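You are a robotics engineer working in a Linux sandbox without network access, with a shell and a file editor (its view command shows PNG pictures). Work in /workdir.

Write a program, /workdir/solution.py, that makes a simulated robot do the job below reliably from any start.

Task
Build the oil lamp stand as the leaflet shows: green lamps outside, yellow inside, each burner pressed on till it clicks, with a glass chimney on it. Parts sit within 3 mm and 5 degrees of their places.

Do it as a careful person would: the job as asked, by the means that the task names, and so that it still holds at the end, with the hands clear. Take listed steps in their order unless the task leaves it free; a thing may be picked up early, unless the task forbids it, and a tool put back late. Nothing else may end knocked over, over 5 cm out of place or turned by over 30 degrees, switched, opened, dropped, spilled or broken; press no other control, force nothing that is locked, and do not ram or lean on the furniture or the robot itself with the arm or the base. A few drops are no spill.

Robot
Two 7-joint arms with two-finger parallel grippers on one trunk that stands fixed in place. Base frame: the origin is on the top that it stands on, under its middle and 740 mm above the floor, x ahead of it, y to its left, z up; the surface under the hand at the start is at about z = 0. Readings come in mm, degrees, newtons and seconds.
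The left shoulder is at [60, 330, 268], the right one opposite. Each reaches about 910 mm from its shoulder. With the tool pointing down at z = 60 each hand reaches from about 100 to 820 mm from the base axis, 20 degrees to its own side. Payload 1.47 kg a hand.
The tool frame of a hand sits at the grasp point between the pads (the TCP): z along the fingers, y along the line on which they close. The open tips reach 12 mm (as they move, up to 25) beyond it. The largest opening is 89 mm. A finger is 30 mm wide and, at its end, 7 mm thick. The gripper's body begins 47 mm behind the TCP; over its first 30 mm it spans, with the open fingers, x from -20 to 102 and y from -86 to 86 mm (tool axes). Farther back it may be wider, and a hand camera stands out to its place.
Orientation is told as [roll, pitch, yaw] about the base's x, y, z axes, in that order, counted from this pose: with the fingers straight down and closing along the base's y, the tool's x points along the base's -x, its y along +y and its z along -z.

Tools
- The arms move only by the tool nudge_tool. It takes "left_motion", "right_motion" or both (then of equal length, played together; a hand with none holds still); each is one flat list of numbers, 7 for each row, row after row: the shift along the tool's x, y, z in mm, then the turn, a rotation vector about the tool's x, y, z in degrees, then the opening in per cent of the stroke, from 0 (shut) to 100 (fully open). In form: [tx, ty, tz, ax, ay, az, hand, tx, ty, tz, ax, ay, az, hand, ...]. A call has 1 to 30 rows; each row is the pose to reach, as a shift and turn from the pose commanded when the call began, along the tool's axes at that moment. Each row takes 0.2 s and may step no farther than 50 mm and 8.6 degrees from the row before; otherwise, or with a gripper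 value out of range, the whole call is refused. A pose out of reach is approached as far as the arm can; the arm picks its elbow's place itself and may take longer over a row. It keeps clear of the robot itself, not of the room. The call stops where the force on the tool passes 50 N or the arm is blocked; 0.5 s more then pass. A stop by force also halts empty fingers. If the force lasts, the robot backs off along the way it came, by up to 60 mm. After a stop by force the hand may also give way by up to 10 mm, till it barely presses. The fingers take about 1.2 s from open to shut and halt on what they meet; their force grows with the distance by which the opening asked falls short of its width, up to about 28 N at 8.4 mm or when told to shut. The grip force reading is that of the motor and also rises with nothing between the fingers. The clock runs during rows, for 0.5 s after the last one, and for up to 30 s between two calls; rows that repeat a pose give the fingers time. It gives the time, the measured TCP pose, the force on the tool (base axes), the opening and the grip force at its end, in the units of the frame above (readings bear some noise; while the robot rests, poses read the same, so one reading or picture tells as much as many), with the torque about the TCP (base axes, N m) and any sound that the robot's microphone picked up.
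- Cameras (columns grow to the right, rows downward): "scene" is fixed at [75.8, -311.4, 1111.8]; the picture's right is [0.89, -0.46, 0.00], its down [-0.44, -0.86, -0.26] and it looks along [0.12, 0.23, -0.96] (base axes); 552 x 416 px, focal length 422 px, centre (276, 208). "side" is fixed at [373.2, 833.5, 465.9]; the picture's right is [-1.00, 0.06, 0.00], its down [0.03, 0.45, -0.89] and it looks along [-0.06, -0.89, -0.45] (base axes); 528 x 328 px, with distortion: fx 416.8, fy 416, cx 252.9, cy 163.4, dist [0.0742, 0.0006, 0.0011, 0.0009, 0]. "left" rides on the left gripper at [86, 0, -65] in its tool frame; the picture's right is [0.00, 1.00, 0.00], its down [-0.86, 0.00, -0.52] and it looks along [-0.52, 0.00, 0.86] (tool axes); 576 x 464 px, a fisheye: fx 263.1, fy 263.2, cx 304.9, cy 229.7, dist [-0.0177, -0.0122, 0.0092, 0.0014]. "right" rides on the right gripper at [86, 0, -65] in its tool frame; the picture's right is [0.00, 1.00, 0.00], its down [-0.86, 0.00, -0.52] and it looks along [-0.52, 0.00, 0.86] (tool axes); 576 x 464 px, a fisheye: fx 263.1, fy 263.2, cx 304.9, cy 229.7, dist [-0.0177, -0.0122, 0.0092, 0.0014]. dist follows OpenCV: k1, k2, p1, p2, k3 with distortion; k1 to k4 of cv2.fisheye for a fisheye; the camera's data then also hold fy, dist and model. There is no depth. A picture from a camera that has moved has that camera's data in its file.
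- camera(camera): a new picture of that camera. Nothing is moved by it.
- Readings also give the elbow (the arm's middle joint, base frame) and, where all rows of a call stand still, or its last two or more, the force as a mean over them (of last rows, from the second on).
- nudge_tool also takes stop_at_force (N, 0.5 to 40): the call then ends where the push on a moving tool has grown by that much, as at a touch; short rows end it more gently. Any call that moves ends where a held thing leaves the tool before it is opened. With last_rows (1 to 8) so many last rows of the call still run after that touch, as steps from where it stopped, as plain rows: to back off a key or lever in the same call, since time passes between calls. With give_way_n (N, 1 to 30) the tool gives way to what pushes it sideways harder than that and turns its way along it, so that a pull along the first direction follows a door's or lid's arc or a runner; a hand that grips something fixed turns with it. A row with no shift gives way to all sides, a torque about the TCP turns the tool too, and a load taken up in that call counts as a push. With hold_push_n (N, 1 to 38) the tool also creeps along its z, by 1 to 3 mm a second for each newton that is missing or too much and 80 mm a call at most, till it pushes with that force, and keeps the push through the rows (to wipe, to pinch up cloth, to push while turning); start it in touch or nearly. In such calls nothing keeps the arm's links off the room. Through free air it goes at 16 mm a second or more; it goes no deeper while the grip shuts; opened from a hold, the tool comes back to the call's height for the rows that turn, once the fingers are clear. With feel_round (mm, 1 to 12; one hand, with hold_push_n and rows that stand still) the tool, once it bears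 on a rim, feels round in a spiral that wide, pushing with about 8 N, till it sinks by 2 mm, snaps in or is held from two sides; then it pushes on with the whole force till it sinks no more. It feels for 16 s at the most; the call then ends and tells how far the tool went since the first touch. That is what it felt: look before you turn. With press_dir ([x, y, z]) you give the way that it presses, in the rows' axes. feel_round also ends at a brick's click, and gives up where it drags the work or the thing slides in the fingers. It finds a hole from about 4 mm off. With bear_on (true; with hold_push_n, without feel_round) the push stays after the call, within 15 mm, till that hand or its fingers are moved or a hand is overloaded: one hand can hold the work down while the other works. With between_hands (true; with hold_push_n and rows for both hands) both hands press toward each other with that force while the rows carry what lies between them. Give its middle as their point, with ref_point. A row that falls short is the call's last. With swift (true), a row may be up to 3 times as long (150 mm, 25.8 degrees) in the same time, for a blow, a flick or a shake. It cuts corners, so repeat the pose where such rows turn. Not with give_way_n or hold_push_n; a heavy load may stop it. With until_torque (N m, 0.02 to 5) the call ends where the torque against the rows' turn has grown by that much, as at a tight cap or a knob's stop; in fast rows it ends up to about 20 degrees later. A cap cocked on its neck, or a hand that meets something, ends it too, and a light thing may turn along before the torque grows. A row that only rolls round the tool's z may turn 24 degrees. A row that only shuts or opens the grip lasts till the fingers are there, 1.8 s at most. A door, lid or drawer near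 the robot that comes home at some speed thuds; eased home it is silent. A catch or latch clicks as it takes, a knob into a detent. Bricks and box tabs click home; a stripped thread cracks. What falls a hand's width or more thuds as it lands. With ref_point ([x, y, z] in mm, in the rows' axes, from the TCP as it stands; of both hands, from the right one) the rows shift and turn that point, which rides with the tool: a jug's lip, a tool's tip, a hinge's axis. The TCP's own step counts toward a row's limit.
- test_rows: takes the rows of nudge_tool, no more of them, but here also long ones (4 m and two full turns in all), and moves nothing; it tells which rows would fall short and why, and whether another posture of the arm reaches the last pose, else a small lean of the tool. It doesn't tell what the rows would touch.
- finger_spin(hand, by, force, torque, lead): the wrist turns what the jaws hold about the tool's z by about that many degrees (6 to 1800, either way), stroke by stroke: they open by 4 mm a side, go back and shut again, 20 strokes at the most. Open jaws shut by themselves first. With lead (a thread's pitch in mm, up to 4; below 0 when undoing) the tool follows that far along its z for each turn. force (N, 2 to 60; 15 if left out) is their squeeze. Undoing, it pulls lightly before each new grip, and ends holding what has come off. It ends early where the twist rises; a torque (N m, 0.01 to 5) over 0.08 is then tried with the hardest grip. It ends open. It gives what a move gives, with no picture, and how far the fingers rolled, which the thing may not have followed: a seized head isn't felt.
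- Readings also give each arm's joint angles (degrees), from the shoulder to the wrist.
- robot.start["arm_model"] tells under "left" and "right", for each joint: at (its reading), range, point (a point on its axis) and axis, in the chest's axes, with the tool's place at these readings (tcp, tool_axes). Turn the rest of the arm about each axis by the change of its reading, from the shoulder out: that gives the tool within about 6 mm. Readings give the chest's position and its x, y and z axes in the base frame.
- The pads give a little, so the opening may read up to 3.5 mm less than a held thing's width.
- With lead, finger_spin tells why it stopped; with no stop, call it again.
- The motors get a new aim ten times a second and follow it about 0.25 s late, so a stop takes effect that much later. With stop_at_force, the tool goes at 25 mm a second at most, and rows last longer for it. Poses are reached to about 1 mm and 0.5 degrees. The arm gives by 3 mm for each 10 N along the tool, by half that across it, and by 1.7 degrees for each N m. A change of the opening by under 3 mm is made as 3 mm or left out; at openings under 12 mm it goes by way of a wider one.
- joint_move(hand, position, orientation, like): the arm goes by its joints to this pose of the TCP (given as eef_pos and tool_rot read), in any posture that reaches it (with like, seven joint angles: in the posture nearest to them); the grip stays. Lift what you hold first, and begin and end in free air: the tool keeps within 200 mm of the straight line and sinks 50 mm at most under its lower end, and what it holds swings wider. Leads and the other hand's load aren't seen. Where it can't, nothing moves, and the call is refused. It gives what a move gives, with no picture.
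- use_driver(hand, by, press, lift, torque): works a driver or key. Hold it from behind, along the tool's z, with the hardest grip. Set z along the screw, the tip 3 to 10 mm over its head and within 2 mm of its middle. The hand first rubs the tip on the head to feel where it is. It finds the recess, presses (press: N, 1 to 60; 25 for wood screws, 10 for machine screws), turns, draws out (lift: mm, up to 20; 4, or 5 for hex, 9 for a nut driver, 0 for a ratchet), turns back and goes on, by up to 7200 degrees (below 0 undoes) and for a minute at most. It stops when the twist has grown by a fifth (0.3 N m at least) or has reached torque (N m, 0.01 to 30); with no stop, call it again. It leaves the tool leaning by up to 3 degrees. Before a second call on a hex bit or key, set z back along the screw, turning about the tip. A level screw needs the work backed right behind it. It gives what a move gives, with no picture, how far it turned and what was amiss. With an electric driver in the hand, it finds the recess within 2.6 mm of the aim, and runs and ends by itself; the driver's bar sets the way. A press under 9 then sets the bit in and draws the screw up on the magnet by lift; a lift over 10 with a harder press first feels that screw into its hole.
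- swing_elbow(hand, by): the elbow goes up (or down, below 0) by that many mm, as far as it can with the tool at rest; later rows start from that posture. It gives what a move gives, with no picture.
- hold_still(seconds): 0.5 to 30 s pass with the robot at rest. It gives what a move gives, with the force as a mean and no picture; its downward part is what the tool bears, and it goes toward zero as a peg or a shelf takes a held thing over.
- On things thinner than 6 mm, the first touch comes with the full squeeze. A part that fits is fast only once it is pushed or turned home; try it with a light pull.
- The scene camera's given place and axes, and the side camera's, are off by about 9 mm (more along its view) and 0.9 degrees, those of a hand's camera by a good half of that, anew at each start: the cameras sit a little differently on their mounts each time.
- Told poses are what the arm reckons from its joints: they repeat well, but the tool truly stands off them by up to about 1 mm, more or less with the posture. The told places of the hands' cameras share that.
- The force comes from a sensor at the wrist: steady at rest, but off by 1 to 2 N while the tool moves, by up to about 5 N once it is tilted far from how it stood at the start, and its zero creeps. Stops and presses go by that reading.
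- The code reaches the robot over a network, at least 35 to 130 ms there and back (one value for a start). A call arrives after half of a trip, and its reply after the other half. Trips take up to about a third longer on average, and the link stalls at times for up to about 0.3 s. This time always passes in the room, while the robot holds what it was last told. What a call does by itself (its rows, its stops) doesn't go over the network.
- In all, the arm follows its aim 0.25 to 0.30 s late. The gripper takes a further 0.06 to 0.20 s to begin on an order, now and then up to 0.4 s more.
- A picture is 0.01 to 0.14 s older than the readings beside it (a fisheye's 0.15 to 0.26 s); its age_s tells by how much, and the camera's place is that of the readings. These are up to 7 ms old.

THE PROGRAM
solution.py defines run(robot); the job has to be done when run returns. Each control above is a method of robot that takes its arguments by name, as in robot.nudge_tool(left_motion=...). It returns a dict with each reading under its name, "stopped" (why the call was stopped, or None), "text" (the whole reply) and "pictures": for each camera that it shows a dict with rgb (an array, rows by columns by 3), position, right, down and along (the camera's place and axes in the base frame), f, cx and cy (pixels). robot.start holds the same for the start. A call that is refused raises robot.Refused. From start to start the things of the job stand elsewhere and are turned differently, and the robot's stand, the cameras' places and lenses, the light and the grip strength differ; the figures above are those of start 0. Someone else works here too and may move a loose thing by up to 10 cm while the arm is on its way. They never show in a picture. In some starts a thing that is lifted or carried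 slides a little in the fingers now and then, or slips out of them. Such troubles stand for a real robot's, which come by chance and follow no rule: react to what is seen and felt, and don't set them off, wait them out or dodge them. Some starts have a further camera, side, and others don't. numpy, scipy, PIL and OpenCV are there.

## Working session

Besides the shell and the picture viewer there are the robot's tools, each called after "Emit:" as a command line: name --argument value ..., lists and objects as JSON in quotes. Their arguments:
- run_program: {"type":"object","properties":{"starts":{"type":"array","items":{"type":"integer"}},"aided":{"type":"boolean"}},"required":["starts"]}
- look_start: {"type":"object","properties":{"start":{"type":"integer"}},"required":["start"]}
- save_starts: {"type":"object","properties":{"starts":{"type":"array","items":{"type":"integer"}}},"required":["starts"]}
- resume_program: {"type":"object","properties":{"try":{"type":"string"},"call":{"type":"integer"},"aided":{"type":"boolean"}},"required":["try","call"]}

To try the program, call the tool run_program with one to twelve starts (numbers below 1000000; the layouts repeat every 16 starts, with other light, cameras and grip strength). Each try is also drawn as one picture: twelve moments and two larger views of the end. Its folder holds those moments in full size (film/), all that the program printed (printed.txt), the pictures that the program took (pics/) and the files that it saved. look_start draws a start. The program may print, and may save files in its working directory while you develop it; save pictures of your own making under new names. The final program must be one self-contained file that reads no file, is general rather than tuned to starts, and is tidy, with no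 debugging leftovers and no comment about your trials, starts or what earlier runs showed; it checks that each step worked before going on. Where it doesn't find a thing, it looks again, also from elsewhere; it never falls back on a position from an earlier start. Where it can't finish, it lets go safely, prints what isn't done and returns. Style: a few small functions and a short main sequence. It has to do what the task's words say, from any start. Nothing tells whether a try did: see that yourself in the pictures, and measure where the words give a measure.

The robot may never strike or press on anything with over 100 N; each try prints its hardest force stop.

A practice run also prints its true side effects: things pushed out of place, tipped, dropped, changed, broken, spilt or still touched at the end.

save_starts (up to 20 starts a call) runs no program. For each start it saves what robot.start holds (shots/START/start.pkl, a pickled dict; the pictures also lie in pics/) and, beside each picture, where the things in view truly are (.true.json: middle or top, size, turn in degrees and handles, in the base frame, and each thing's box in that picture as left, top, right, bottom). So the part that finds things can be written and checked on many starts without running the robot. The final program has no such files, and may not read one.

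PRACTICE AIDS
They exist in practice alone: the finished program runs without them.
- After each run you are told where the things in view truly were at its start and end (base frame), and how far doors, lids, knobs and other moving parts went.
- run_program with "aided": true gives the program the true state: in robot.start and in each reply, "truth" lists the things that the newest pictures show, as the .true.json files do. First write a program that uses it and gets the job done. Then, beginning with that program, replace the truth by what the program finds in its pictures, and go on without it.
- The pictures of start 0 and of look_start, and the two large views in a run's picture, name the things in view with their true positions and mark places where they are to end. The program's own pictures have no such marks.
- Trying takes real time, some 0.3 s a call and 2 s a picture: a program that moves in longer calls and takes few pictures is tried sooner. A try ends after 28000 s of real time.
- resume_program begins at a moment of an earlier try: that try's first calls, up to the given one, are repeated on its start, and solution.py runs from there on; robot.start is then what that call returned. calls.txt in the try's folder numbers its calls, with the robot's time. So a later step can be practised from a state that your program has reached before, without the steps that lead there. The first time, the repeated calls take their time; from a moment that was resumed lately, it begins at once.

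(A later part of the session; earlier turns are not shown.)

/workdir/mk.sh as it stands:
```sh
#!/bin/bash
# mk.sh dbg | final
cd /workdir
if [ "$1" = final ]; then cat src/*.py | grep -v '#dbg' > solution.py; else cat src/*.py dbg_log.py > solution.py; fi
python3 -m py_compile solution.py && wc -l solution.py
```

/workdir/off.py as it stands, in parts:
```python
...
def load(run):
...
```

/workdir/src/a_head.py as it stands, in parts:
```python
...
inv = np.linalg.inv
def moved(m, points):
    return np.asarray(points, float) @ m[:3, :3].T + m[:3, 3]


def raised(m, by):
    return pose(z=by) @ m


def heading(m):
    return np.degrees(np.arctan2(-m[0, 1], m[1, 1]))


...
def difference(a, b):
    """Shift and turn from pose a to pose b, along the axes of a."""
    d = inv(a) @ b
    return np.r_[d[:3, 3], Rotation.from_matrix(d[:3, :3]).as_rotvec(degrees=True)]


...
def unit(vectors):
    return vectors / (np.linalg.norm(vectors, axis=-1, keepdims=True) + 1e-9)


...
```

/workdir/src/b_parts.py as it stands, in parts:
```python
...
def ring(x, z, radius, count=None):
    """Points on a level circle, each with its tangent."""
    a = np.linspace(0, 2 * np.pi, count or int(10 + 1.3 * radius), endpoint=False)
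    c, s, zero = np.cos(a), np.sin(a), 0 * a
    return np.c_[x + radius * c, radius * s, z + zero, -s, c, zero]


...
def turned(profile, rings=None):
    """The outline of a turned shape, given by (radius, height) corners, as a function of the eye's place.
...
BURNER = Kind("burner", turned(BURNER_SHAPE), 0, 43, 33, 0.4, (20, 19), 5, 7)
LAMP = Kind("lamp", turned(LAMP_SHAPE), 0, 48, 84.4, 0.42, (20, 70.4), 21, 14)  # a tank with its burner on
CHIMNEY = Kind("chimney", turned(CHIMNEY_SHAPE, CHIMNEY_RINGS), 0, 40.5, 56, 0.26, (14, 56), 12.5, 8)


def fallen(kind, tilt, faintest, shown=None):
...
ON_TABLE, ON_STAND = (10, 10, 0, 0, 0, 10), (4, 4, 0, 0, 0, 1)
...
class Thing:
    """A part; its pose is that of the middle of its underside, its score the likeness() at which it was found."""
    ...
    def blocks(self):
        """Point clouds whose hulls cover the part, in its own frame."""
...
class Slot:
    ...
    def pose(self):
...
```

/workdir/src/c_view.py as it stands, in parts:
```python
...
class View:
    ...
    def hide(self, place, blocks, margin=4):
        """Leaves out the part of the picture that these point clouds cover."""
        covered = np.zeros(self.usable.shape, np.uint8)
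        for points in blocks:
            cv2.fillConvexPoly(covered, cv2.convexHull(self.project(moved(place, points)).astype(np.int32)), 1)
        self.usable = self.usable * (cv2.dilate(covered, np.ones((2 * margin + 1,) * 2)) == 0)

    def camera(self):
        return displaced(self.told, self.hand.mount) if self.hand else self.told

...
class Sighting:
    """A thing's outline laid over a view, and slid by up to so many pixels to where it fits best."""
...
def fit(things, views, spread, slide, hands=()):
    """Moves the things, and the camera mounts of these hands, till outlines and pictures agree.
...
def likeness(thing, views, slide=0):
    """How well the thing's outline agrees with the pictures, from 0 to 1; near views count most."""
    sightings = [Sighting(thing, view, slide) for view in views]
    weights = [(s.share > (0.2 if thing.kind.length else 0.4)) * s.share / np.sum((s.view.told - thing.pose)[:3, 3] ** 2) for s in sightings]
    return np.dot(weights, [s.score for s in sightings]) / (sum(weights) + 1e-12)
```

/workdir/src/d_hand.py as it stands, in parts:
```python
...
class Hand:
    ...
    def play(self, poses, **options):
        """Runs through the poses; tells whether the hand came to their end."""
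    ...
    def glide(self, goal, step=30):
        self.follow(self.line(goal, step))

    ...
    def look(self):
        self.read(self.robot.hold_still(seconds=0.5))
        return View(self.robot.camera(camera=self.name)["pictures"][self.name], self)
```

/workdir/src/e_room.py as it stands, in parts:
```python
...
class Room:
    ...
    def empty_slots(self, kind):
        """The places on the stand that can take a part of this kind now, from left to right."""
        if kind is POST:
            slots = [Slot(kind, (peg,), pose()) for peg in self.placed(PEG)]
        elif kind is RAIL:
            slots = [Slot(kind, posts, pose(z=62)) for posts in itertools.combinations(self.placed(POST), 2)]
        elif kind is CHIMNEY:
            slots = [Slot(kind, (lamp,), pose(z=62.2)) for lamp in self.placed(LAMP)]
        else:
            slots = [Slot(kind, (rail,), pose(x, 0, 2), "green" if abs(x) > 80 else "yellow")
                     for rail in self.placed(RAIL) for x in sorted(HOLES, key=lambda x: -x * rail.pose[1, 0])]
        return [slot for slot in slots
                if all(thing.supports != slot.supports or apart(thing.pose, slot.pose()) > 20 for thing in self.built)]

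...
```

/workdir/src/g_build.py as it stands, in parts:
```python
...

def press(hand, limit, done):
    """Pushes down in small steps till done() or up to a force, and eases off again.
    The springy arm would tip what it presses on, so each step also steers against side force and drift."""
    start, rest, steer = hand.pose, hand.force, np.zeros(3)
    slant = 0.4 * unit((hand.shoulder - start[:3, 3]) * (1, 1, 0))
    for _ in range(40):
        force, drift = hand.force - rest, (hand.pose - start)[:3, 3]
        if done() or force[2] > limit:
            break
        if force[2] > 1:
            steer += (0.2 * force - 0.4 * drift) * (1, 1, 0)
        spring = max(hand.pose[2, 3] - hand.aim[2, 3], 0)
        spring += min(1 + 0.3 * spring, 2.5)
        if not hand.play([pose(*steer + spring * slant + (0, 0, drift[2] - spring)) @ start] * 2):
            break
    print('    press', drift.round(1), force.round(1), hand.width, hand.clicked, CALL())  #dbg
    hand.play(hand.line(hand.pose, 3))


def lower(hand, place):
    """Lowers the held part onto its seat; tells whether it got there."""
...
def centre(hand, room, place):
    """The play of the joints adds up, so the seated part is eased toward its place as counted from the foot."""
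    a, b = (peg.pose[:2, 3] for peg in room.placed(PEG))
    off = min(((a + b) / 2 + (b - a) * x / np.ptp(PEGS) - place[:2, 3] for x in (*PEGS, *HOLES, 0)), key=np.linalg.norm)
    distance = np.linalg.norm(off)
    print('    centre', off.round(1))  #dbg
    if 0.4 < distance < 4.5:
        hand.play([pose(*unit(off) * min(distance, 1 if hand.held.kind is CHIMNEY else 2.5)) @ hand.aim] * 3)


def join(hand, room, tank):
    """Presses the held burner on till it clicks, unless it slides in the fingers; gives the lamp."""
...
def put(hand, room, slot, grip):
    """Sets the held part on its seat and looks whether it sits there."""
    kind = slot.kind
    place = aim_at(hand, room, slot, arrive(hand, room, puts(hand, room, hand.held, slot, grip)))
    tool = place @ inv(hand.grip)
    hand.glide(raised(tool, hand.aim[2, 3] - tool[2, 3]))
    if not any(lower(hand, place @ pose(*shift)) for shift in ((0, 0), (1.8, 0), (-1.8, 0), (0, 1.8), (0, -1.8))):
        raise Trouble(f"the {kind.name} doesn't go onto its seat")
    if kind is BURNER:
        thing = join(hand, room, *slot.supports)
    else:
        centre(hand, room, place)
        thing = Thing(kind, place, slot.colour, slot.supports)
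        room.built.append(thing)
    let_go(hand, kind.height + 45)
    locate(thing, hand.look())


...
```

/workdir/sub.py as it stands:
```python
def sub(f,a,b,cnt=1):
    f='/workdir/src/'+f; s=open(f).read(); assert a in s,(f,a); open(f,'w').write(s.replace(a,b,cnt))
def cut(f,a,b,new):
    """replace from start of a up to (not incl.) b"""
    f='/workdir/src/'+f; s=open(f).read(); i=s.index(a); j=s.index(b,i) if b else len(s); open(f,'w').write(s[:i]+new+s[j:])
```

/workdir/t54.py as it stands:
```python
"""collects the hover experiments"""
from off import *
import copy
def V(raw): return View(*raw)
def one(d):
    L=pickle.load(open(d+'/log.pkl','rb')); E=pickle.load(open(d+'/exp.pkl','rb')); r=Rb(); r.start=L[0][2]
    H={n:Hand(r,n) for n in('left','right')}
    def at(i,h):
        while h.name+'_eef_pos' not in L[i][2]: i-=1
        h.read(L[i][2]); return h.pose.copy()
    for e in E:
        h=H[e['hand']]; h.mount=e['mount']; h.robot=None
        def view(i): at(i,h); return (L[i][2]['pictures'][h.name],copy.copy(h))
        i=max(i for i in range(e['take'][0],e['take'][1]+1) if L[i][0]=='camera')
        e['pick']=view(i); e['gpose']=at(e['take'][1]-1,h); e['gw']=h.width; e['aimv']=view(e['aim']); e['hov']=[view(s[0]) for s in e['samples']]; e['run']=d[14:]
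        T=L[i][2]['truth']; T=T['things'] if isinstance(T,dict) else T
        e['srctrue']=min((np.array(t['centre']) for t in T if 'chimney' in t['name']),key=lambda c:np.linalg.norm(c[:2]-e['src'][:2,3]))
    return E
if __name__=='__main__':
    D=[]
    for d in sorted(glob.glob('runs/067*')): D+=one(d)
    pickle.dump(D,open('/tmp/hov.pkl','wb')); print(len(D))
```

View /workdir/v/a.png

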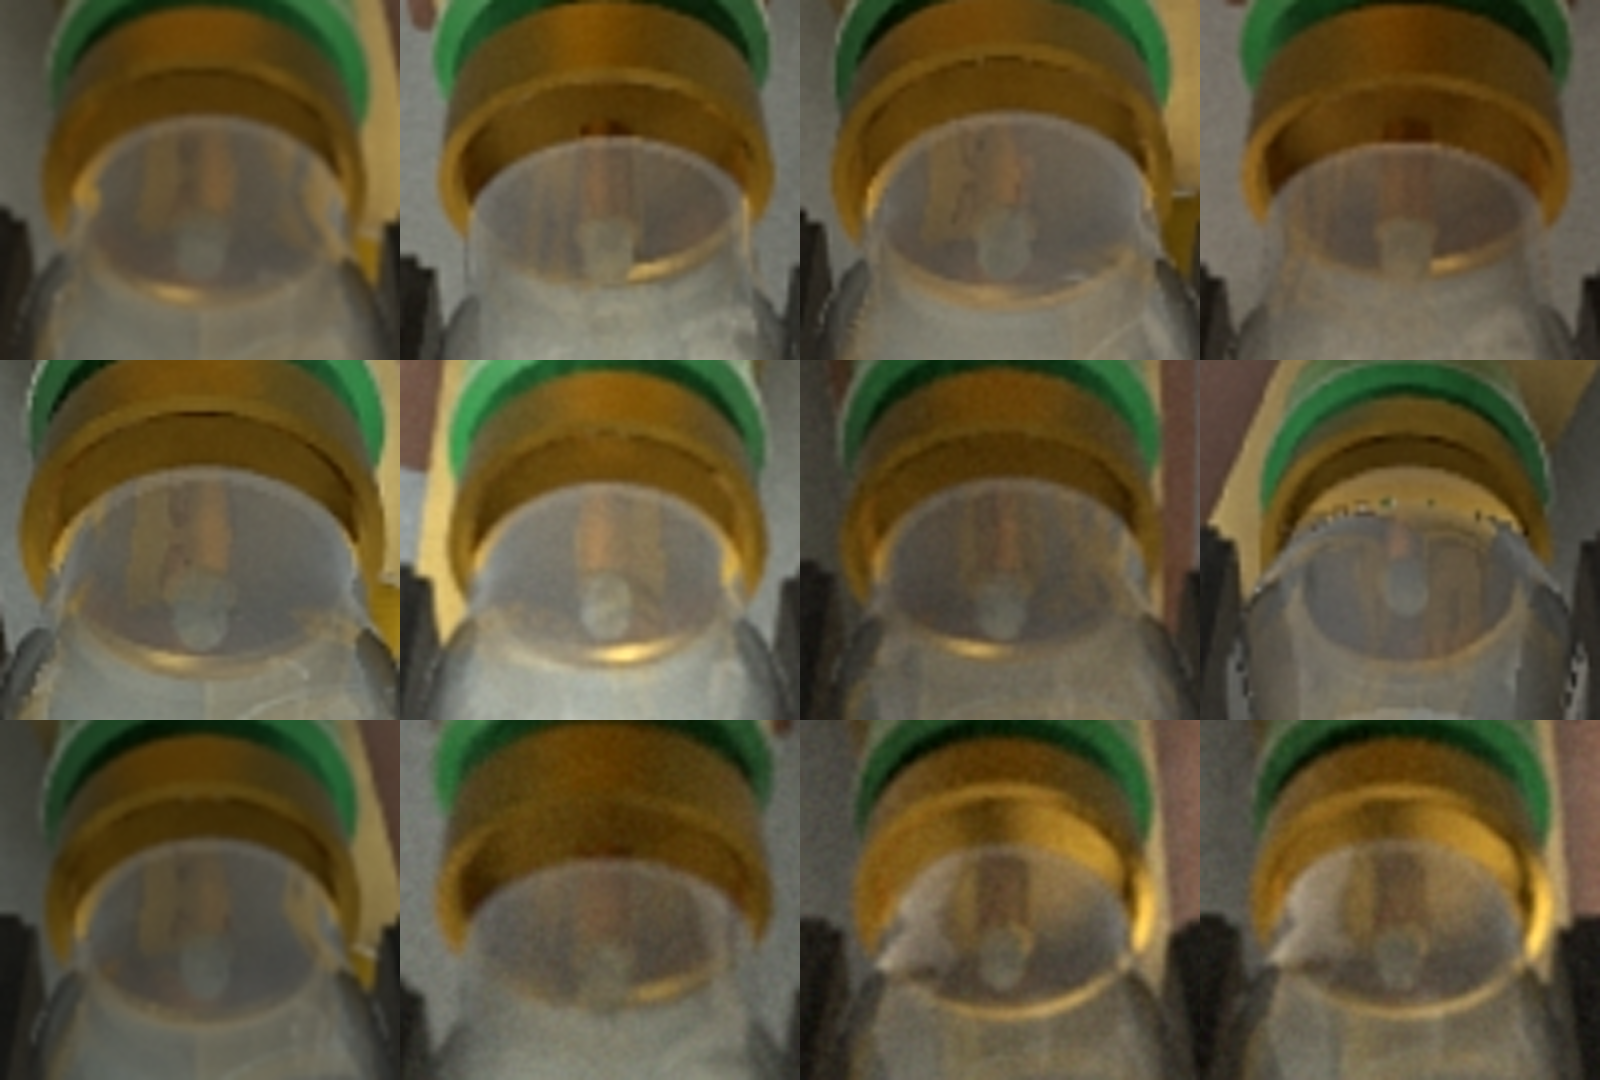

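```bash
cd /workdir && cat > t58.py <<'E'
from t54 import *
D=pickle.load(open('/tmp/hov.pkl','rb'))
def F(kind,place,views,spread,slide):
    t=Thing(kind,place); fit([t],views,spread,slide); return t
def part(kind,test):
    def outline(eye):
        e=kind.outline(eye); return e[test(e)]
    return kind._replace(outline=outline)
CK=dict(foot=part(CHIMNEY,lambda e:e[:,2]<.5),low=part(CHIMNEY,lambda e:e[:,2]<10),
        dense=CHIMNEY._replace(outline=turned([(16,0),(16,2),(20,20)][:2],[(16,0)])))
near=lambda e,eye:(e[:,:2]@eye[:2]>0)
LK=dict(all=LAMP,gal=part(LAMP,lambda e:(e[:,2]>58)&(np.hypot(e[:,0],e[:,1])>10)),top=part(LAMP,lambda e:(e[:,2]>45)&(np.hypot(e[:,0],e[:,1])>10)),
        burn=part(LAMP,lambda e:(e[:,2]>58)))
R=[]
for n,e in enumerate(D):
    T=pose(yaw=-heading(e['samples'][0][1]))[:3,:3]
    ch=np.mean([c-(0,0,28)-(p@e['grip'])[:3,3] for _,p,c,b in e['samples']],0)
    la=e['samples'][0][3]-(0,0,160.3-154.2)-e['place'][:3,3]
    row=dict(ch=T@ch,la=T@la,lean=e['lean']); L0=raised(e['place'],-62.2)
    for j in (0,1):
        hov=V(e['hov'][j]); p=hov.tool@e['grip']
        for k in CK:
            c=F(CK[k],p,[hov],(2,2,0,0,0,0),2); row['c%s%d'%(k,j)]=T@(c.pose-p)[:3,3]
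        hov.hide(p,Thing(CHIMNEY,p).blocks(),3)
        for k in LK:
            l=F(LK[k],L0,[hov],(2,2,0,0,0,0),2); row['l%s%d'%(k,j)]=T@(l.pose-L0)[:3,3]
    aim=V(e['aimv']); aim.hide(aim.tool@e['grip'],Thing(CHIMNEY,p).blocks(),6)
    for k in LK:
        l=F(LK[k],L0,[aim],(2,2,0,0,0,0),2); row['l%sA'%k]=T@(l.pose-L0)[:3,3]
    R.append(row)
pickle.dump(R,open('/tmp/R.pkl','wb'))
E
python3 t58.py; cat > t59.py <<'E'
import pickle,numpy as np
np.set_printoptions(suppress=True,linewidth=170)
R=pickle.load(open('/tmp/R.pkl','rb')); G={k:np.array([r[k] for r in R]) for k in R[0]}
def st(n,e): e=e[:,:2]; print('%-16s'%n,e.mean(0).round(2),e.std(0).round(2),np.percentile(np.hypot(*(e-e.mean(0)).T),[50,90,100]).round(2),'by lean',[e[G['lean']==l,0].mean().round(1).item() for l in(-15,0,15)])
st('now',G['ch']-G['la'])
C=[k[:-1] for k in G if k[0]=='c' and k[-1]=='0']; Ls=[k[:-1] for k in G if k[0]=='l' and k[-1]=='0']
for c in C: st(c,G['ch']-G[c+'0']); print('   repeat',(G[c+'0']-G[c+'1']).std(0).round(2))
for l in Ls: st(l,G['la']-G[l+'0']); print('   repeat',(G[l+'0']-G[l+'1']).std(0).round(2)); st(l+'A',G['la']-G[l+'A']); st('  rel A',G['ch']-G['la']+G[l+'A'])
for c in C:
    for l in Ls: st(c+' '+l,G['ch']-G['la']-G[c+'0']+G[l+'0'])
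E
python3 t59.py
```

```text
now              [-0.17  0.01] [0.63 0.47] [0.6  1.18 2.14] by lean [-0.5, -0.1, -0.1]
cfoot            [ 0.78 -0.12] [0.4  0.73] [0.54 1.34 2.11] by lean [0.9, 0.7, 1.0]
   repeat [0.32 0.81 0.  ]
clow             [ 0.6  -0.12] [0.39 0.99] [0.92 1.56 2.22] by lean [0.6, 0.6, 1.0]
   repeat [0.35 0.8  0.  ]
cdense           [ 0.73 -0.22] [0.37 0.85] [0.72 1.45 2.34] by lean [0.9, 0.7, 0.9]
   repeat [0.36 0.87 0.  ]
lall             [ 0.02 -0.05] [0.59 0.55] [0.63 1.33 2.26] by lean [0.3, -0.0, -0.2]
   repeat [0.39 0.17 0.  ]
lallA            [0.06 0.01] [0.57 0.53] [0.69 1.1  2.03] by lean [0.4, 0.0, -0.2]
  rel A          [-0.17  0.02] [0.63 0.46] [0.59 1.16 2.11] by lean [-0.4, -0.1, -0.0]
lgal             [ 0.09 -0.14] [0.54 0.56] [0.65 1.13 2.03] by lean [0.3, -0.0, 0.7]
   repeat [0.36 0.27 0.  ]
lgalA            [0.55 0.14] [0.68 0.72] [0.82 1.46 2.25] by lean [1.0, 0.4, 1.1]
  rel A          [-0.66 -0.11] [0.75 0.66] [0.74 1.59 2.41] by lean [-1.0, -0.5, -1.3]
ltop             [ 0.53 -0.1 ] [0.56 0.65] [0.69 1.35 2.08] by lean [0.9, 0.5, -0.2]
   repeat [0.37 0.34 0.  ]
ltopA            [0.34 0.07] [0.75 0.59] [0.8  1.33 1.99] by lean [0.7, 0.2, 1.2]
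  rel A          [-0.45 -0.04] [0.81 0.5 ] [0.75 1.51 2.26] by lean [-0.7, -0.3, -1.4]
lburn            [ 0.09 -0.14] [0.54 0.56] [0.65 1.13 2.03] by lean [0.4, -0.0, 0.7]
   repeat [0.36 0.27 0.  ]
lburnA           [0.26 0.02] [0.79 0.56] [0.76 1.18 3.08] by lean [0.7, 0.3, -1.3]
  rel A          [-0.37  0.01] [0.82 0.49] [0.67 1.32 3.23] by lean [-0.8, -0.4, 1.1]
cfoot lall       [ 0.76 -0.07] [0.66 0.79] [0.89 1.72 2.31] by lean [0.5, 0.8, 1.2]
cfoot lgal       [0.69 0.02] [0.56 0.75] [0.73 1.46 2.11] by lean [0.5, 0.8, 0.3]
cfoot ltop       [ 0.26 -0.01] [0.58 0.84] [0.75 1.65 2.17] by lean [-0.0, 0.2, 1.2]
cfoot lburn      [0.69 0.02] [0.57 0.75] [0.73 1.45 2.11] by lean [0.5, 0.8, 0.3]
clow lall        [ 0.58 -0.07] [0.71 1.15] [1.27 1.84 2.42] by lean [0.3, 0.6, 1.2]
clow lgal        [0.51 0.02] [0.55 1.05] [1.08 1.64 2.01] by lean [0.3, 0.6, 0.3]
clow ltop        [ 0.07 -0.01] [0.61 1.15] [1.12 1.91 2.29] by lean [-0.3, 0.0, 1.2]
clow lburn       [0.51 0.02] [0.55 1.05] [1.08 1.64 2.01] by lean [0.2, 0.6, 0.3]
cdense lall      [ 0.71 -0.18] [0.68 0.91] [0.98 1.7  2.28] by lean [0.5, 0.7, 1.1]
cdense lgal      [ 0.64 -0.08] [0.56 0.85] [0.85 1.48 2.09] by lean [0.5, 0.7, 0.2]
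cdense ltop      [ 0.2  -0.12] [0.59 0.93] [0.85 1.76 2.21] by lean [-0.0, 0.2, 1.0]
cdense lburn     [ 0.63 -0.08] [0.56 0.85] [0.86 1.48 2.09] by lean [0.5, 0.7, 0.2]
```

```bash
cd /workdir && cat > t60.py <<'E'
from t54 import *
D=pickle.load(open('/tmp/hov.pkl','rb')); R=pickle.load(open('/tmp/R.pkl','rb'))
def F(kind,place,views,spread,slide):
    t=Thing(kind,place); fit([t],views,spread,slide); return t
for e,row in zip(D,R):
    T=pose(yaw=-heading(e['samples'][0][1]))[:3,:3]
    for j in (0,1,'A'):
        hov=V(e['hov'][j] if j!='A' else e['aimv']); p=hov.tool@e['grip']
        for nm,r in (('x16',16),('x167',16.7)):
            K=CHIMNEY._replace(outline=turned([(r,0),(r,2)],[(r,0)]))
            c=F(K,p,[hov],(2,0,0,0,0,0),2); row['c%s_%s'%(nm,j)]=T@(c.pose-p)[:3,3]; row['k%s_%s'%(nm,j)]=likeness(c,[hov])
pickle.dump(R,open('/tmp/R.pkl','wb'))
G={k:np.array([r[k] for r in R]) for k in R[0]}
def st(n,e): print('%-22s'%n,e.mean().round(2),e.std().round(2),np.percentile(abs(e-e.mean()),[50,90,100]).round(2),'by lean',[e[G['lean']==l].mean().round(1).item() for l in(-15,0,15)])
X=lambda k:G[k][:,0]; Y=lambda k:G[k][:,1]
for k in('x16_0','x167_0','x167_1','x167_A'): st(k,X('ch')-X('c'+k)); print('   lk',np.percentile(G['k'+k],[0,10,50]).round(2))
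rel=X('ch')-X('la'); st('now',rel)
for j in '01':
  for cols in (['cx167_'+j],['cx167_'+j,'lgal'+j],['cx167_'+j,'lall'+j],['cx167_'+j,'lgal'+j,'lall'+j],['cx167_A']):
    A=np.c_[np.ones(len(rel)),*map(X,cols)]; w=np.linalg.lstsq(A,rel,rcond=None)[0]; st(str(w.round(2))+cols[-1],rel-A@w)
rel=Y('ch')-Y('la'); st('y now',rel)
for cols in (['lgal0'],['lall0'],['lall1'],['lgal0','lall0']):
    A=np.c_[np.ones(len(rel)),*map(Y,cols)]; w=np.linalg.lstsq(A,rel,rcond=None)[0]; st(str(w.round(2))+cols[-1],rel-A@w)
E
python3 t60.py; echo; grep -h -B0 "touch" runs/06[237]*/printed.txt | sed -E 's/.*touch \[([^]]*)\].*/\1/' | awk '{if ($3>-1.5){n++; a+=$1*$1; b+=$2*$2; r=sqrt($1*$1+$2*$2); if(r>0.7)c++}} END{print n, sqrt(a/n), sqrt(b/n), c/n}'
```

```text
x16_0                  0.84 0.47 [0.17 0.56 2.69] by lean [0.9, 0.8, 1.0]
   lk [0.41 0.51 0.71]
x167_0                 0.15 0.32 [0.19 0.56 0.83] by lean [0.1, 0.1, 0.3]
   lk [0.46 0.55 0.75]
x167_1                 0.15 0.31 [0.19 0.54 0.85] by lean [0.1, 0.1, 0.3]
   lk [0.35 0.53 0.76]
x167_A                 -0.22 0.83 [0.37 1.62 2.35] by lean [-0.1, -0.3, -0.2]
   lk [0.07 0.25 0.4 ]
now                    -0.17 0.63 [0.4  1.05 2.14] by lean [-0.5, -0.1, -0.1]
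[0.04 0.8 ]cx167_0     0.0 0.54 [0.37 0.94 1.22] by lean [-0.4, 0.1, 0.3]
[ 0.06  0.91 -0.47]lgal0 -0.0 0.47 [0.34 0.82 1.07] by lean [-0.3, 0.1, -0.1]
[ 0.07  0.88 -0.26]lall0 0.0 0.52 [0.34 0.88 1.21] by lean [-0.4, 0.0, 0.3]
[ 0.07  0.92 -0.44 -0.09]lall0 -0.0 0.47 [0.31 0.81 1.08] by lean [-0.3, 0.1, -0.0]
[-0.2   0.24]cx167_A   0.0 0.61 [0.43 1.   1.75] by lean [-0.3, 0.0, 0.1]
[0.03 0.79]cx167_1     -0.0 0.54 [0.36 0.92 1.27] by lean [-0.4, 0.1, 0.3]
[ 0.09  0.9  -0.57]lgal1 -0.0 0.46 [0.35 0.73 1.08] by lean [-0.4, 0.1, 0.2]
[ 0.03  0.8  -0.24]lall1 -0.0 0.52 [0.37 0.86 1.25] by lean [-0.4, 0.1, 0.4]
[ 0.09  0.89 -0.57 -0.01]lall1 -0.0 0.46 [0.35 0.73 1.08] by lean [-0.4, 0.1, 0.2]
[-0.2   0.24]cx167_A   0.0 0.61 [0.43 1.   1.75] by lean [-0.3, 0.0, 0.1]
y now                  0.01 0.47 [0.3  0.78 1.16] by lean [0.2, 0.0, -0.5]
[ 0.1  -0.57]lgal0     -0.0 0.43 [0.3  0.7  1.24] by lean [0.2, 0.0, -0.4]
[ 0.05 -0.7 ]lall0     -0.0 0.43 [0.28 0.76 1.33] by lean [0.3, -0.0, -0.3]
[ 0.05 -0.58]lall1     -0.0 0.44 [0.27 0.73 1.22] by lean [0.3, -0.0, -0.3]
[ 0.1  -0.4  -0.48]lall0 0.0 0.42 [0.26 0.66 1.4 ] by lean [0.2, -0.0, -0.2]

315 0.333857 0.350691 0.120635
```

```bash
cd /workdir && grep -h -B3 -E "slid ([2-9]|1[0-9])\." runs/0[4-6]*/printed.txt | grep -E "slid ([2-9]|1[0-9])\.|->" | sed -E 's/ +/ /g' | cut -c1-70 | awk '/->/{k=$1; next} {print k,$2,$3,$4,$5,$6}' | sort | uniq | awk '{printf "%s | ", $0}'; echo; cat > t61.py <<'E'
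"""refines the chimney's rings"""
from t54 import *
D=pickle.load(open('/tmp/hov.pkl','rb'))
S=[]
for e in D[::2]:
    ch=np.mean([c-(0,0,28)-(p@e['grip'])[:3,3] for _,p,c,b in e['samples']],0)
    v=V(e['hov'][0]); del v.rgb,v.smooth; S.append((v,pose(*ch*(1,1,0))@v.tool@e['grip']))
def score(r,z,half=0):
    out=[]
    for v,p in S:
        e=ring(0,z,r,60)
        if half: e=e[(e[:,:2]@moved(inv(p),v.camera()[:3,3])[:2])*half>0]
        out.append(Sighting(Thing(CHIMNEY._replace(outline=lambda eye:e),p),v).score)
    return np.mean(out)
for z in (54,55,55.5,56,56.5,57,58): print(z,*['%3d'%(100*score(r,z)) for r in np.arange(12,18.1,.5)])
print()
for z in (-1,0,1): print(z,*['%3d'%(100*score(r,z,1)) for r in np.arange(12,18.1,.5)])
print('  ',*['%3.1f'%r for r in np.arange(12,18.1,.5)])
E
python3 t61.py
```

```text
 4.0 0.91 err[-0.6 0.5 -0.1] | burner 6.0 0.26 [670 t=988]  | chimney 18.5 0.24 [807 t=1144]  | lamp 2.0 0.27 err[-0.2 -1.6 -1.6] | lamp 2.0 0.52 [380 t=575]  | lamp 2.0 0.54 [569 t=860]  | lamp 2.5 0.36 err[-0.3 0.1 -2.9] | lamp 3.5 0.56 [574 t=870]  | lamp 6.0 0.49 [581 t=938]  | lamp 7.0 0.56 [768 t=1251]  | tank 2.5 0.56 err[ 0. -0.1 | tank 2.5 0.62 [457 t=679]  | tank 4.0 0.72 [240 t=354]  | tank 5.0 0.69 [273 t=401]  | tank 6.0 0.1 [709 t=1103]  | 
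54   9   9   9   8   6   2   0   1   4   7  11  15  17
55  13  11  11  17  24  27  24  18  16  18  19  21  20
55.5  15  19  21  25  34  40  37  29  23  23  22  19  15
56  17  29  37  37  33  36  41  43  37  26  17  11   5
56.5  19  30  39  39  33  33  42  48  41  27  13   4   0
57  19  24  29  33  35  36  37  35  30  22  14   5   0
58  19  20  20  19  17  15  14  15  17  15  14  13  11

-1  -3   0   5  16  30  36  44  59  69  72  65  47  26
0  -5  -4  -2   3  16  33  39  43  58  73  76  68  46
1  -5  -4  -3  -1   4  18  33  40  42  58  74  77  66
   12.0 12.5 13.0 13.5 14.0 14.5 15.0 15.5 16.0 16.5 17.0 17.5 18.0
```

```bash
cd /workdir && cat > t62.py <<'E'
from t54 import *
D=pickle.load(open('/tmp/hov.pkl','rb'))
def F(kind,place,views,spread,slide):
    t=Thing(kind,place); fit([t],views,spread,slide); return t
SH=[(16.8,0),(16.8,10),(20.3,22),(20.3,31),(15.5,47),(15.5,56.3)]
K=dict(old=CHIMNEY,new=CHIMNEY._replace(outline=turned(SH,[(16.8,0),(20.3,27),(15.5,56.3),(13.3,56.3)])),
       nob=CHIMNEY._replace(outline=turned(SH,[(16.8,0),(15.5,56.3),(13.3,56.3)])))
R=[];seen={}
for e in D:
    T=pose(yaw=-heading(e['samples'][0][1]))[:3,:3]; S=pose(yaw=-heading(e['gpose']))[:3,:3]
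    ch=np.mean([c-(0,0,28)-(p@e['grip'])[:3,3] for _,p,c,b in e['samples']],0)
    la=e['samples'][0][3]-(0,0,160.3-154.2)-e['place'][:3,3]
    row=dict(ch=T@ch,la=T@la,lean=e['lean']); L0=raised(e['place'],-62.2)
    hov=V(e['hov'][0]); p=hov.tool@e['grip']; key=e['run'],e['take']
    if key not in seen:
        pick=V(e['pick']); seen[key]={k:F(K[k],e['src']@pose(3,2),[pick],ON_TABLE,24) for k in K}; seen[key]['v']={k:likeness(seen[key][k],[pick]) for k in K}
    for k in K:
        row['src'+k]=S@(e['srctrue']-(0,0,28)-seen[key][k].pose[:3,3]); row['srck'+k]=seen[key]['v'][k]
        for dz in (0,2):
            c=F(K[k],raised(p,dz),[hov],(2,0,2,0,0,0),4); row['c%s%d'%(k,dz)]=T@(c.pose-p)[:3,3]; row['k'+k]=likeness(c,[hov])
    hov.hide(p,Thing(CHIMNEY,p).blocks(),3)
    l=F(BURNER,raised(L0,51.4),[hov],(2,2,0,0,0,0),2); row['lb']=T@(l.pose-L0)[:3,3]; row['kb']=likeness(l,[hov])
    R.append(row)
G={k:np.array([r[k] for r in R]) for k in R[0]}
def st(n,e): print('%-16s'%n,e.mean(0).round(2),e.std(0).round(2),np.percentile(np.hypot(*(e-e.mean(0))[:,:2].T),[50,90,100]).round(2),'by lean',[e[G['lean']==l,0].mean().round(1).item() for l in(-15,0,15)])
st('now',G['ch']-G['la'])
for k in K:
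    st('src '+k,G['src'+k]); print('   lk',G['srck'+k].mean().round(2),G['k'+k].mean().round(2),G['k'+k].min().round(2))
    for dz in (0,2): st(' ch %s%d'%(k,dz),G['ch']-G['c%s%d'%(k,dz)]); st('    rel',G['ch']-G['c%s%d'%(k,dz)]-G['la']+G['lb']*(.5,.5,0))
st('lb',G['la']-G['lb']*(1,1,0)); print(np.percentile(G['kb'],[0,10,50]))
E
python3 t62.py
```

```text
now              [-0.17  0.01  0.29] [0.63 0.47 0.27] [0.6  1.18 2.14] by lean [-0.5, -0.1, -0.1]
src old          [ 0.09 -0.09 -0.  ] [0.5 0.5 0. ] [0.49 1.32 1.4 ] by lean [0.2, 0.1, -0.0]
   lk 0.54 0.48 0.29
 ch old0         [ 1.41  0.03 -1.05] [0.49 0.35 0.54] [0.46 0.98 1.33] by lean [1.3, 1.5, 0.5]
    rel          [ 1.34  0.09 -0.75] [0.65 0.43 0.54] [0.62 1.18 1.96] by lean [0.9, 1.6, 0.3]
 ch old2         [ 1.51  0.03 -1.14] [0.49 0.35 0.56] [0.45 0.95 1.29] by lean [1.3, 1.6, 0.7]
    rel          [ 1.44  0.09 -0.84] [0.64 0.43 0.56] [0.64 1.16 1.76] by lean [1.0, 1.7, 0.4]
src new          [ 0.34 -0.09 -0.  ] [0.66 0.51 0.  ] [0.56 1.24 2.24] by lean [0.4, 0.4, 0.0]
   lk 0.52 0.51 0.32
 ch new0         [ 0.09  0.03 -0.12] [0.42 0.35 0.46] [0.4  0.9  1.26] by lean [-0.1, 0.2, -0.1]
    rel          [0.01 0.09 0.18] [0.58 0.43 0.46] [0.62 1.05 1.75] by lean [-0.5, 0.2, -0.3]
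 ch new2         [ 0.21  0.03 -0.27] [0.43 0.35 0.45] [0.39 0.91 1.34] by lean [-0.1, 0.3, -0.0]
    rel          [0.13 0.09 0.03] [0.6  0.43 0.45] [0.62 1.09 1.83] by lean [-0.4, 0.3, -0.3]
src nob          [ 0.32 -0.09 -0.  ] [0.65 0.5  0.  ] [0.58 1.27 2.15] by lean [0.4, 0.3, 0.1]
   lk 0.52 0.56 0.34
 ch nob0         [ 0.08  0.03 -0.13] [0.41 0.35 0.46] [0.41 0.91 1.26] by lean [-0.1, 0.2, -0.1]
    rel          [0.01 0.09 0.17] [0.57 0.43 0.46] [0.6  1.06 1.74] by lean [-0.5, 0.2, -0.3]
 ch nob2         [ 0.2   0.03 -0.26] [0.42 0.35 0.44] [0.38 0.91 1.33] by lean [-0.1, 0.3, -0.0]
    rel          [0.12 0.09 0.04] [0.58 0.43 0.44] [0.59 1.08 1.82] by lean [-0.5, 0.3, -0.3]
lb               [ 0.09 -0.14 -0.3 ] [0.54 0.56 0.  ] [0.65 1.13 2.03] by lean [0.3, -0.0, 0.7]
[0. 0. 0.]
```

```bash
cd /workdir && python3 - <<'E'
from sub import *
sub('b_parts.py','''0.26, (14, 56), 12.5, 8)
''','''0.26, (14, 56), 12.5, 8)
CHIMNEY_EDGE = CHIMNEY._replace(outline=turned([(16.8, 0), (16.8, 2)], [(16.8, 0)]))  # its lower edge alone
''')
sub('g_build.py','''def press(hand, limit, done):''','''def line_up(hand, lamp, place):
    """A chimney that brushes its burner can upset all the lamps, so the two are measured once more, side by side."""
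    hand.glide(raised(place @ inv(hand.grip), CHIMNEY.depth + 6), 15)
    view = hand.look()
    edge, burner = Thing(CHIMNEY_EDGE, view.tool @ hand.grip), Thing(BURNER, raised(lamp.pose, 51.4))
    fit([edge], [view], (2, 0, 0, 0, 0, 0), 2)
    print('    line', difference(view.tool @ hand.grip, edge.pose)[0].round(1), round(likeness(edge, [view]), 2), end=' ')  #dbg
    if likeness(edge, [view]) > CHIMNEY_EDGE.faintest:
        hand.grip = inv(view.tool) @ edge.pose
    view.hide(edge.pose, hand.held.blocks(), 3)
    fit([burner], [view], (2, 2, 0, 0, 0, 0), 2)
    print(difference(place, burner.pose)[:2].round(1))  #dbg
    return pose(*(burner.pose - place)[:2, 3] / 2) @ place


def press(hand, limit, done):''')
sub('g_build.py','''        hand.play([pose(*unit(off) * min(distance, 1 if hand.held.kind is CHIMNEY else 2.5)) @ hand.aim] * 3)''','''        hand.play([pose(*unit(off) * min(distance, 2.5)) @ hand.aim] * 3)''')
sub('g_build.py','''    if not any(lower(hand, place''','''    if kind is CHIMNEY:
        place = line_up(hand, *slot.supports, place)
    if not any(lower(hand, place''')
sub('g_build.py','''    if kind is BURNER:
        thing = join(hand, room, *slot.supports)
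    else:
        centre(hand, room, place)
''','''    if kind not in (BURNER, CHIMNEY):
        centre(hand, room, place)
    if kind is BURNER:
        thing = join(hand, room, *slot.supports)
    else:
''')
E
cat > t63.py <<'E'
from t54 import *
import io,contextlib
D=pickle.load(open('/tmp/hov.pkl','rb')); A=[]
for e in D:
  for j in (0,1):
    T=pose(yaw=-heading(e['samples'][0][1]))[:3,:3]
    ch=np.mean([c-(0,0,28)-(p@e['grip'])[:3,3] for _,p,c,b in e['samples']],0)
    v=V(e['hov'][j]); h=v.hand; h.glide=lambda *a:None; h.look=lambda:v; h.grip=e['grip'].copy(); h.held=Thing(CHIMNEY,pose())
    with contextlib.redirect_stdout(io.StringIO()): p=line_up(h,Thing(LAMP,raised(e['place'],-62.2)),e['place'])
    c=ch-(v.tool@h.grip-v.tool@e['grip'])[:3,3]; l=e['samples'][0][3]-p[:3,3]
    A.append((T@(c-l))[:2])
A=np.array(A); print(A.mean(0).round(2),A.std(0).round(2),np.percentile(np.hypot(*A.T),[50,90,99,100]).round(2))
E
python3 t63.py; ./mk.sh dbg; rm -rf runs/0[0-4]*/log.pkl; df -h . | tail -1
```

```text
[-0.01  0.08] [0.47 0.43] [0.53 0.98 1.52 1.7 ]
1358 solution.py
/dev/vda        252G   11G   71G  14% /
```

Emit:
run_program --starts '[126,119,121,123,125,127]'

```text
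start 126: the program ran to its end; ended at 1412 s after 935 calls; force stops 0; side effects: none; picture: runs/068_start126/film.png
truly, at the start (base frame, mm): stand foot middle [406.0, -84.0, 30.0], turned -88.0 degrees; bamboo post middle [510.0, 0.0, 44.0], turned 156.0 degrees; bamboo post middle [528.0, -149.0, 44.0], turned 13.0 degrees; bamboo rail middle [284.0, 2.0, 8.0], turned -87.0 degrees; lamp tank middle [137.0, -81.0, 29.0], turned 4.0 degrees; lamp chimney middle [374.0, -580.0, 28.0], turned 52.0 degrees; lamp tank middle [141.0, 75.0, 29.0], turned 4.0 degrees; lamp chimney middle [234.0, 447.0, 28.0], turned 158.0 degrees; lamp tank middle [446.0, -429.0, 29.0], turned 77.0 degrees; lamp chimney middle [442.0, 428.0, 28.0], turned -8.0 degrees; lamp tank middle [476.0, 216.0, 29.0], turned -60.0 degrees; lamp chimney middle [223.0, -319.0, 28.0], turned -59.0 degrees; wick burner middle [179.0, -10.0, 17.0], turned 91.0 degrees; wick burner middle [530.0, -69.0, 17.0], turned 150.0 degrees; wick burner middle [123.0, 166.0, 17.0], turned 177.0 degrees; wick burner middle [534.0, -295.0, 17.0], turned -66.0 degrees
truly, at the end (base frame, mm): stand foot middle [406.0, -84.0, 30.0], turned -88.0 degrees; bamboo post middle [399.0, 87.0, 72.0], turned 155.0 degrees; bamboo post middle [413.0, -256.0, 72.0], turned -1.0 degrees; bamboo rail middle [406.0, -85.0, 98.0], turned -88.0 degrees; lamp tank middle [410.0, -201.0, 121.0], turned 12.0 degrees; lamp chimney middle [410.0, -201.0, 181.0], turned 112.0 degrees; lamp tank middle [404.0, -45.0, 121.0], turned -27.0 degrees; lamp chimney middle [401.0, 33.0, 181.0], turned 82.0 degrees; lamp tank middle [407.0, -124.0, 121.0], turned 136.0 degrees; lamp chimney middle [404.0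, -45.0, 181.0], turned -58.0 degrees; lamp tank middle [401.0, 32.0, 121.0], turned -44.0 degrees; lamp chimney middle [407.0, -125.0, 181.0], turned -163.0 degrees; wick burner middle [404.0, -45.0, 160.0], turned 134.0 degrees; wick burner middle [407.0, -124.0, 160.0], turned -75.0 degrees; wick burner middle [401.0, 32.0, 160.0], turned -155.0 degrees; wick burner middle [410.0, -201.0, 160.0], turned -157.0 degrees

start 119: the program ran to its end; ended at 1231 s after 878 calls; force stops 0; side effects: none; picture: runs/068_start119/film.png
truly, at the start (base frame, mm): stand foot middle [368.0, -123.0, 30.0], turned -92.0 degrees; bamboo post middle [407.0, 264.0, 44.0], turned 65.0 degrees; bamboo post middle [486.0, -169.0, 44.0], turned -140.0 degrees; bamboo rail middle [202.0, -104.0, 8.0], turned 76.0 degrees; lamp tank middle [285.0, -443.0, 29.0], turned 69.0 degrees; lamp chimney middle [226.0, -369.0, 28.0], turned 84.0 degrees; lamp tank middle [231.0, 335.0, 29.0], turned 137.0 degrees; lamp chimney middle [326.0, 212.0, 28.0], turned 43.0 degrees; lamp tank middle [622.0, -431.0, 29.0], turned -56.0 degrees; lamp chimney middle [494.0, 143.0, 28.0], turned 155.0 degrees; lamp tank middle [497.0, 299.0, 29.0], turned 59.0 degrees; lamp chimney middle [294.0, -531.0, 28.0], turned -10.0 degrees; wick burner middle [88.0, 123.0, 17.0], turned 179.0 degrees; wick burner middle [479.0, -639.0, 17.0], turned 1.0 degrees; wick burner middle [184.0, 165.0, 17.0], turned -166.0 degrees; wick burner middle [490.0, -446.0, 17.0], turned 164.0 degrees
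truly, at the end (base frame, mm): stand foot middle [368.0, -123.0, 30.0], turned -92.0 degrees; bamboo post middle [373.0, 49.0, 72.0], turned 81.0 degrees; bamboo post middle [363.0, -295.0, 72.0], turned -154.0 degrees; bamboo rail middle [368.0, -122.0, 98.0], turned 88.0 degrees; lamp tank middle [365.0, -239.0, 121.0], turned 69.0 degrees; lamp chimney middle [367.0, -162.0, 181.0], turned 54.0 degrees; lamp tank middle [369.0, -83.0, 121.0], turned 31.0 degrees; lamp chimney middle [371.0, -7.0, 181.0], turned 26.0 degrees; lamp tank middle [367.0, -162.0, 121.0], turned -85.0 degrees; lamp chimney middle [370.0, -84.0, 181.0], turned 141.0 degrees; lamp tank middle [371.0, -6.0, 121.0], turned 43.0 degrees; lamp chimney middle [366.0, -239.0, 181.0], turned 51.0 degrees; wick burner middle [369.0, -83.0, 160.0], turned -121.0 degrees; wick burner middle [365.0, -239.0, 160.0], turned -119.0 degrees; wick burner middle [371.0, -6.0, 160.0], turned 135.0 degrees; wick burner middle [367.0, -162.0, 160.0], turned -90.0 degrees

start 121: the program ran to its end; ended at 1419 s after 1090 calls; force stops 0; side effects: none; picture: runs/068_start121/film.png
truly, at the start (base frame, mm): stand foot middle [399.0, -63.0, 30.0], turned -92.0 degrees; bamboo post middle [532.0, -36.0, 44.0], turned 126.0 degrees; bamboo post middle [509.0, -456.0, 44.0], turned -96.0 degrees; bamboo rail middle [293.0, -68.0, 8.0], turned -88.0 degrees; lamp tank middle [439.0, -359.0, 29.0], turned -25.0 degrees; lamp chimney middle [539.0, -229.0, 28.0], turned -15.0 degrees; lamp tank middle [397.0, 361.0, 29.0], turned -61.0 degrees; lamp chimney middle [496.0, 280.0, 28.0], turned -39.0 degrees; lamp tank middle [186.0, -342.0, 29.0], turned -80.0 degrees; lamp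 chimney middle [239.0, 204.0, 28.0], turned -79.0 degrees; lamp tank middle [207.0, 27.0, 29.0], turned -118.0 degrees; lamp chimney middle [287.0, -331.0, 28.0], turned 18.0 degrees; wick burner middle [342.0, 450.0, 17.0], turned 16.0 degrees; wick burner middle [84.0, -172.0, 17.0], turned 78.0 degrees; wick burner middle [355.0, 221.0, 17.0], turned 64.0 degrees; wick burner middle [225.0, -566.0, 17.0], turned -77.0 degrees
truly, at the end (base frame, mm): stand foot middle [399.0, -63.0, 30.0], turned -92.0 degrees; bamboo post middle [404.0, 109.0, 72.0], turned 125.0 degrees; bamboo post middle [393.0, -235.0, 72.0], turned -135.0 degrees; bamboo rail middle [297.0, -67.0, 8.0], turned -87.0 degrees; lamp tank middle [439.0, -359.0, 29.0], turned -25.0 degrees; lamp chimney middle [539.0, -229.0, 28.0], turned -15.0 degrees; lamp tank middle [397.0, 361.0, 29.0], turned -61.0 degrees; lamp chimney middle [496.0, 280.0, 28.0], turned -39.0 degrees; lamp tank middle [186.0, -342.0, 29.0], turned -80.0 degrees; lamp chimney middle [239.0, 204.0, 28.0], turned -79.0 degrees; lamp tank middle [207.0, 27.0, 29.0], turned -118.0 degrees; lamp chimney middle [287.0, -331.0, 28.0], turned 18.0 degrees; wick burner middle [342.0, 450.0, 17.0], turned 16.0 degrees; wick burner middle [84.0, -172.0, 17.0], turned 78.0 degrees; wick burner middle [355.0, 221.0, 17.0], turned 64.0 degrees; wick burner middle [225.0, -566.0, 17.0], turned -77.0 degrees

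start 123: the program ran to its end; ended at 1201 s after 833 calls; force stops 0; side effects: none; picture: runs/068_start123/film.png
truly, at the start (base frame, mm): stand foot middle [394.0, 216.0, 30.0], turned 90.0 degrees; bamboo post middle [346.0, 629.0, 44.0], turned 7.0 degrees; bamboo post middle [538.0, 85.0, 44.0], turned -111.0 degrees; bamboo rail middle [271.0, 170.0, 8.0], turned -90.0 degrees; lamp tank middle [116.0, -122.0, 29.0], turned 153.0 degrees; lamp chimney middle [280.0, -253.0, 28.0], turned -63.0 degrees; lamp tank middle [251.0, 422.0, 29.0], turned 164.0 degrees; lamp chimney middle [367.0, 705.0, 28.0], turned -88.0 degrees; lamp tank middle [508.0, 232.0, 29.0], turned -81.0 degrees; lamp chimney middle [486.0, 563.0, 28.0], turned 105.0 degrees; lamp tank middle [172.0, 418.0, 29.0], turned 113.0 degrees; lamp chimney middle [148.0, 190.0, 28.0], turned 54.0 degrees; wick burner middle [396.0, 487.0, 17.0], turned 23.0 degrees; wick burner middle [142.0, 81.0, 17.0], turned -14.0 degrees; wick burner middle [136.0, 565.0, 17.0], turned 45.0 degrees; wick burner middle [349.0, -94.0, 17.0], turned 2.0 degrees
truly, at the end (base frame, mm): stand foot middle [394.0, 216.0, 30.0], turned 90.0 degrees; bamboo post middle [394.0, 388.0, 72.0], turned 37.0 degrees; bamboo post middle [394.0, 44.0, 72.0], turned -65.0 degrees; bamboo rail middle [394.0, 216.0, 98.0], turned -90.0 degrees; lamp tank middle [393.0, 99.0, 121.0], turned 79.0 degrees; lamp chimney middle [393.0, 100.0, 181.0], turned -46.0 degrees; lamp tank middle [394.0, 255.0, 121.0], turned 134.0 degrees; lamp chimney middle [395.0, 334.0, 181.0], turned -148.0 degrees; lamp tank middle [394.0, 177.0, 121.0], turned -142.0 degrees; lamp chimney middle [394.0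, 255.0, 181.0], turned 59.0 degrees; lamp tank middle [395.0, 334.0, 121.0], turned 9.0 degrees; lamp chimney middle [394.0, 177.0, 181.0], turned 39.0 degrees; wick burner middle [394.0, 255.0, 160.0], turned -156.0 degrees; wick burner middle [394.0, 177.0, 160.0], turned 1.0 degrees; wick burner middle [395.0, 334.0, 160.0], turned -44.0 degrees; wick burner middle [393.0, 99.0, 160.0], turned 77.0 degrees

start 125: the program ran to its end; ended at 1262 s after 885 calls; force stops 1, the hardest at 50 N; side effects: none; picture: runs/068_start125/film.png
truly, at the start (base frame, mm): stand foot middle [503.0, 41.0, 30.0], turned 88.0 degrees; bamboo post middle [387.0, 168.0, 44.0], turned 68.0 degrees; bamboo post middle [389.0, -206.0, 44.0], turned -154.0 degrees; bamboo rail middle [278.0, 56.0, 8.0], turned 93.0 degrees; lamp tank middle [401.0, -3.0, 29.0], turned 105.0 degrees; lamp chimney middle [431.0, -272.0, 28.0], turned -98.0 degrees; lamp tank middle [472.0, 333.0, 29.0], turned -51.0 degrees; lamp chimney middle [603.0, 324.0, 28.0], turned -91.0 degrees; lamp tank middle [285.0, -262.0, 29.0], turned -141.0 degrees; lamp chimney middle [190.0, 444.0, 28.0], turned -179.0 degrees; lamp tank middle [300.0, 299.0, 29.0], turned -93.0 degrees; lamp chimney middle [58.0, -138.0, 28.0], turned -16.0 degrees; wick burner middle [319.0, 553.0, 17.0], turned 88.0 degrees; wick burner middle [186.0, -245.0, 17.0], turned 65.0 degrees; wick burner middle [178.0, 317.0, 17.0], turned 83.0 degrees; wick burner middle [393.0, -365.0, 17.0], turned 26.0 degrees
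truly, at the end (base frame, mm): stand foot middle [503.0, 41.0, 30.0], turned 88.0 degrees; bamboo post middle [510.0, 213.0, 72.0], turned 68.0 degrees; bamboo post middle [498.0, -131.0, 72.0], turned -169.0 degrees; bamboo rail middle [503.0, 41.0, 98.0], turned 88.0 degrees; lamp tank middle [498.0, -77.0, 121.0], turned 14.0 degrees; lamp chimney middle [498.0, -77.0, 181.0], turned -98.0 degrees; lamp tank middle [504.0, 80.0, 121.0], turned -35.0 degrees; lamp chimney middle [504.0, 80.0, 181.0], turned 59.0 degrees; lamp tank middle [502.0, 2.0, 121.0], turned -127.0 degrees; lamp chimney middle [507.0, 158.0, 181.0], turned 91.0 degrees; lamp tank middle [507.0, 158.0, 121.0], turned -107.0 degrees; lamp chimney middle [502.0, 2.0, 181.0], turned -75.0 degrees; wick burner middle [507.0, 158.0, 160.0], turned 26.0 degrees; wick burner middle [502.0, 2.0, 160.0], turned -156.0 degrees; wick burner middle [504.0, 80.0, 160.0], turned -3.0 degrees; wick burner middle [498.0, -77.0, 160.0], turned 141.0 degrees

start 127: the program ran to its end; ended at 1124 s after 811 calls; force stops 0; side effects: none; picture: runs/068_start127/film.png
truly, at the start (base frame, mm): stand foot middle [388.0, 259.0, 30.0], turned -89.0 degrees; bamboo post middle [106.0, 234.0, 44.0], turned 53.0 degrees; bamboo post middle [438.0, -9.0, 44.0], turned 52.0 degrees; bamboo rail middle [265.0, 224.0, 8.0], turned -86.0 degrees; lamp tank middle [346.0, -244.0, 29.0], turned -138.0 degrees; lamp chimney middle [259.0, -188.0, 28.0], turned -5.0 degrees; lamp tank middle [156.0, 538.0, 29.0], turned -146.0 degrees; lamp chimney middle [392.0, 672.0, 28.0], turned -142.0 degrees; lamp tank middle [296.0, -53.0, 29.0], turned -180.0 degrees; lamp chimney middle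 [486.0, 351.0, 28.0], turned -3.0 degrees; lamp tank middle [106.0, 653.0, 29.0], turned -125.0 degrees; lamp chimney middle [151.0, 136.0, 28.0], turned -55.0 degrees; wick burner middle [333.0, 518.0, 17.0], turned -11.0 degrees; wick burner middle [500.0, 76.0, 17.0], turned -26.0 degrees; wick burner middle [312.0, 735.0, 17.0], turned 111.0 degrees; wick burner middle [178.0, -43.0, 17.0], turned -38.0 degrees
truly, at the end (base frame, mm): stand foot middle [389.0, 259.0, 30.0], turned -89.0 degrees; bamboo post middle [385.0, 431.0, 72.0], turned 50.0 degrees; bamboo post middle [391.0, 87.0, 72.0], turned 53.0 degrees; bamboo rail middle [388.0, 260.0, 98.0], turned -89.0 degrees; lamp tank middle [390.0, 143.0, 121.0], turned -153.0 degrees; lamp chimney middle [390.0, 142.0, 181.0], turned -3.0 degrees; lamp tank middle [387.0, 299.0, 121.0], turned 139.0 degrees; lamp chimney middle [386.0, 377.0, 181.0], turned 174.0 degrees; lamp tank middle [389.0, 221.0, 121.0], turned -134.0 degrees; lamp chimney middle [388.0, 299.0, 181.0], turned -63.0 degrees; lamp tank middle [387.0, 377.0, 121.0], turned 130.0 degrees; lamp chimney middle [389.0, 221.0, 181.0], turned -12.0 degrees; wick burner middle [387.0, 299.0, 160.0], turned 169.0 degrees; wick burner middle [389.0, 221.0, 160.0], turned -86.0 degrees; wick burner middle [387.0, 377.0, 160.0], turned 38.0 degrees; wick burner middle [390.0, 143.0, 160.0], turned -9.0 degrees
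```

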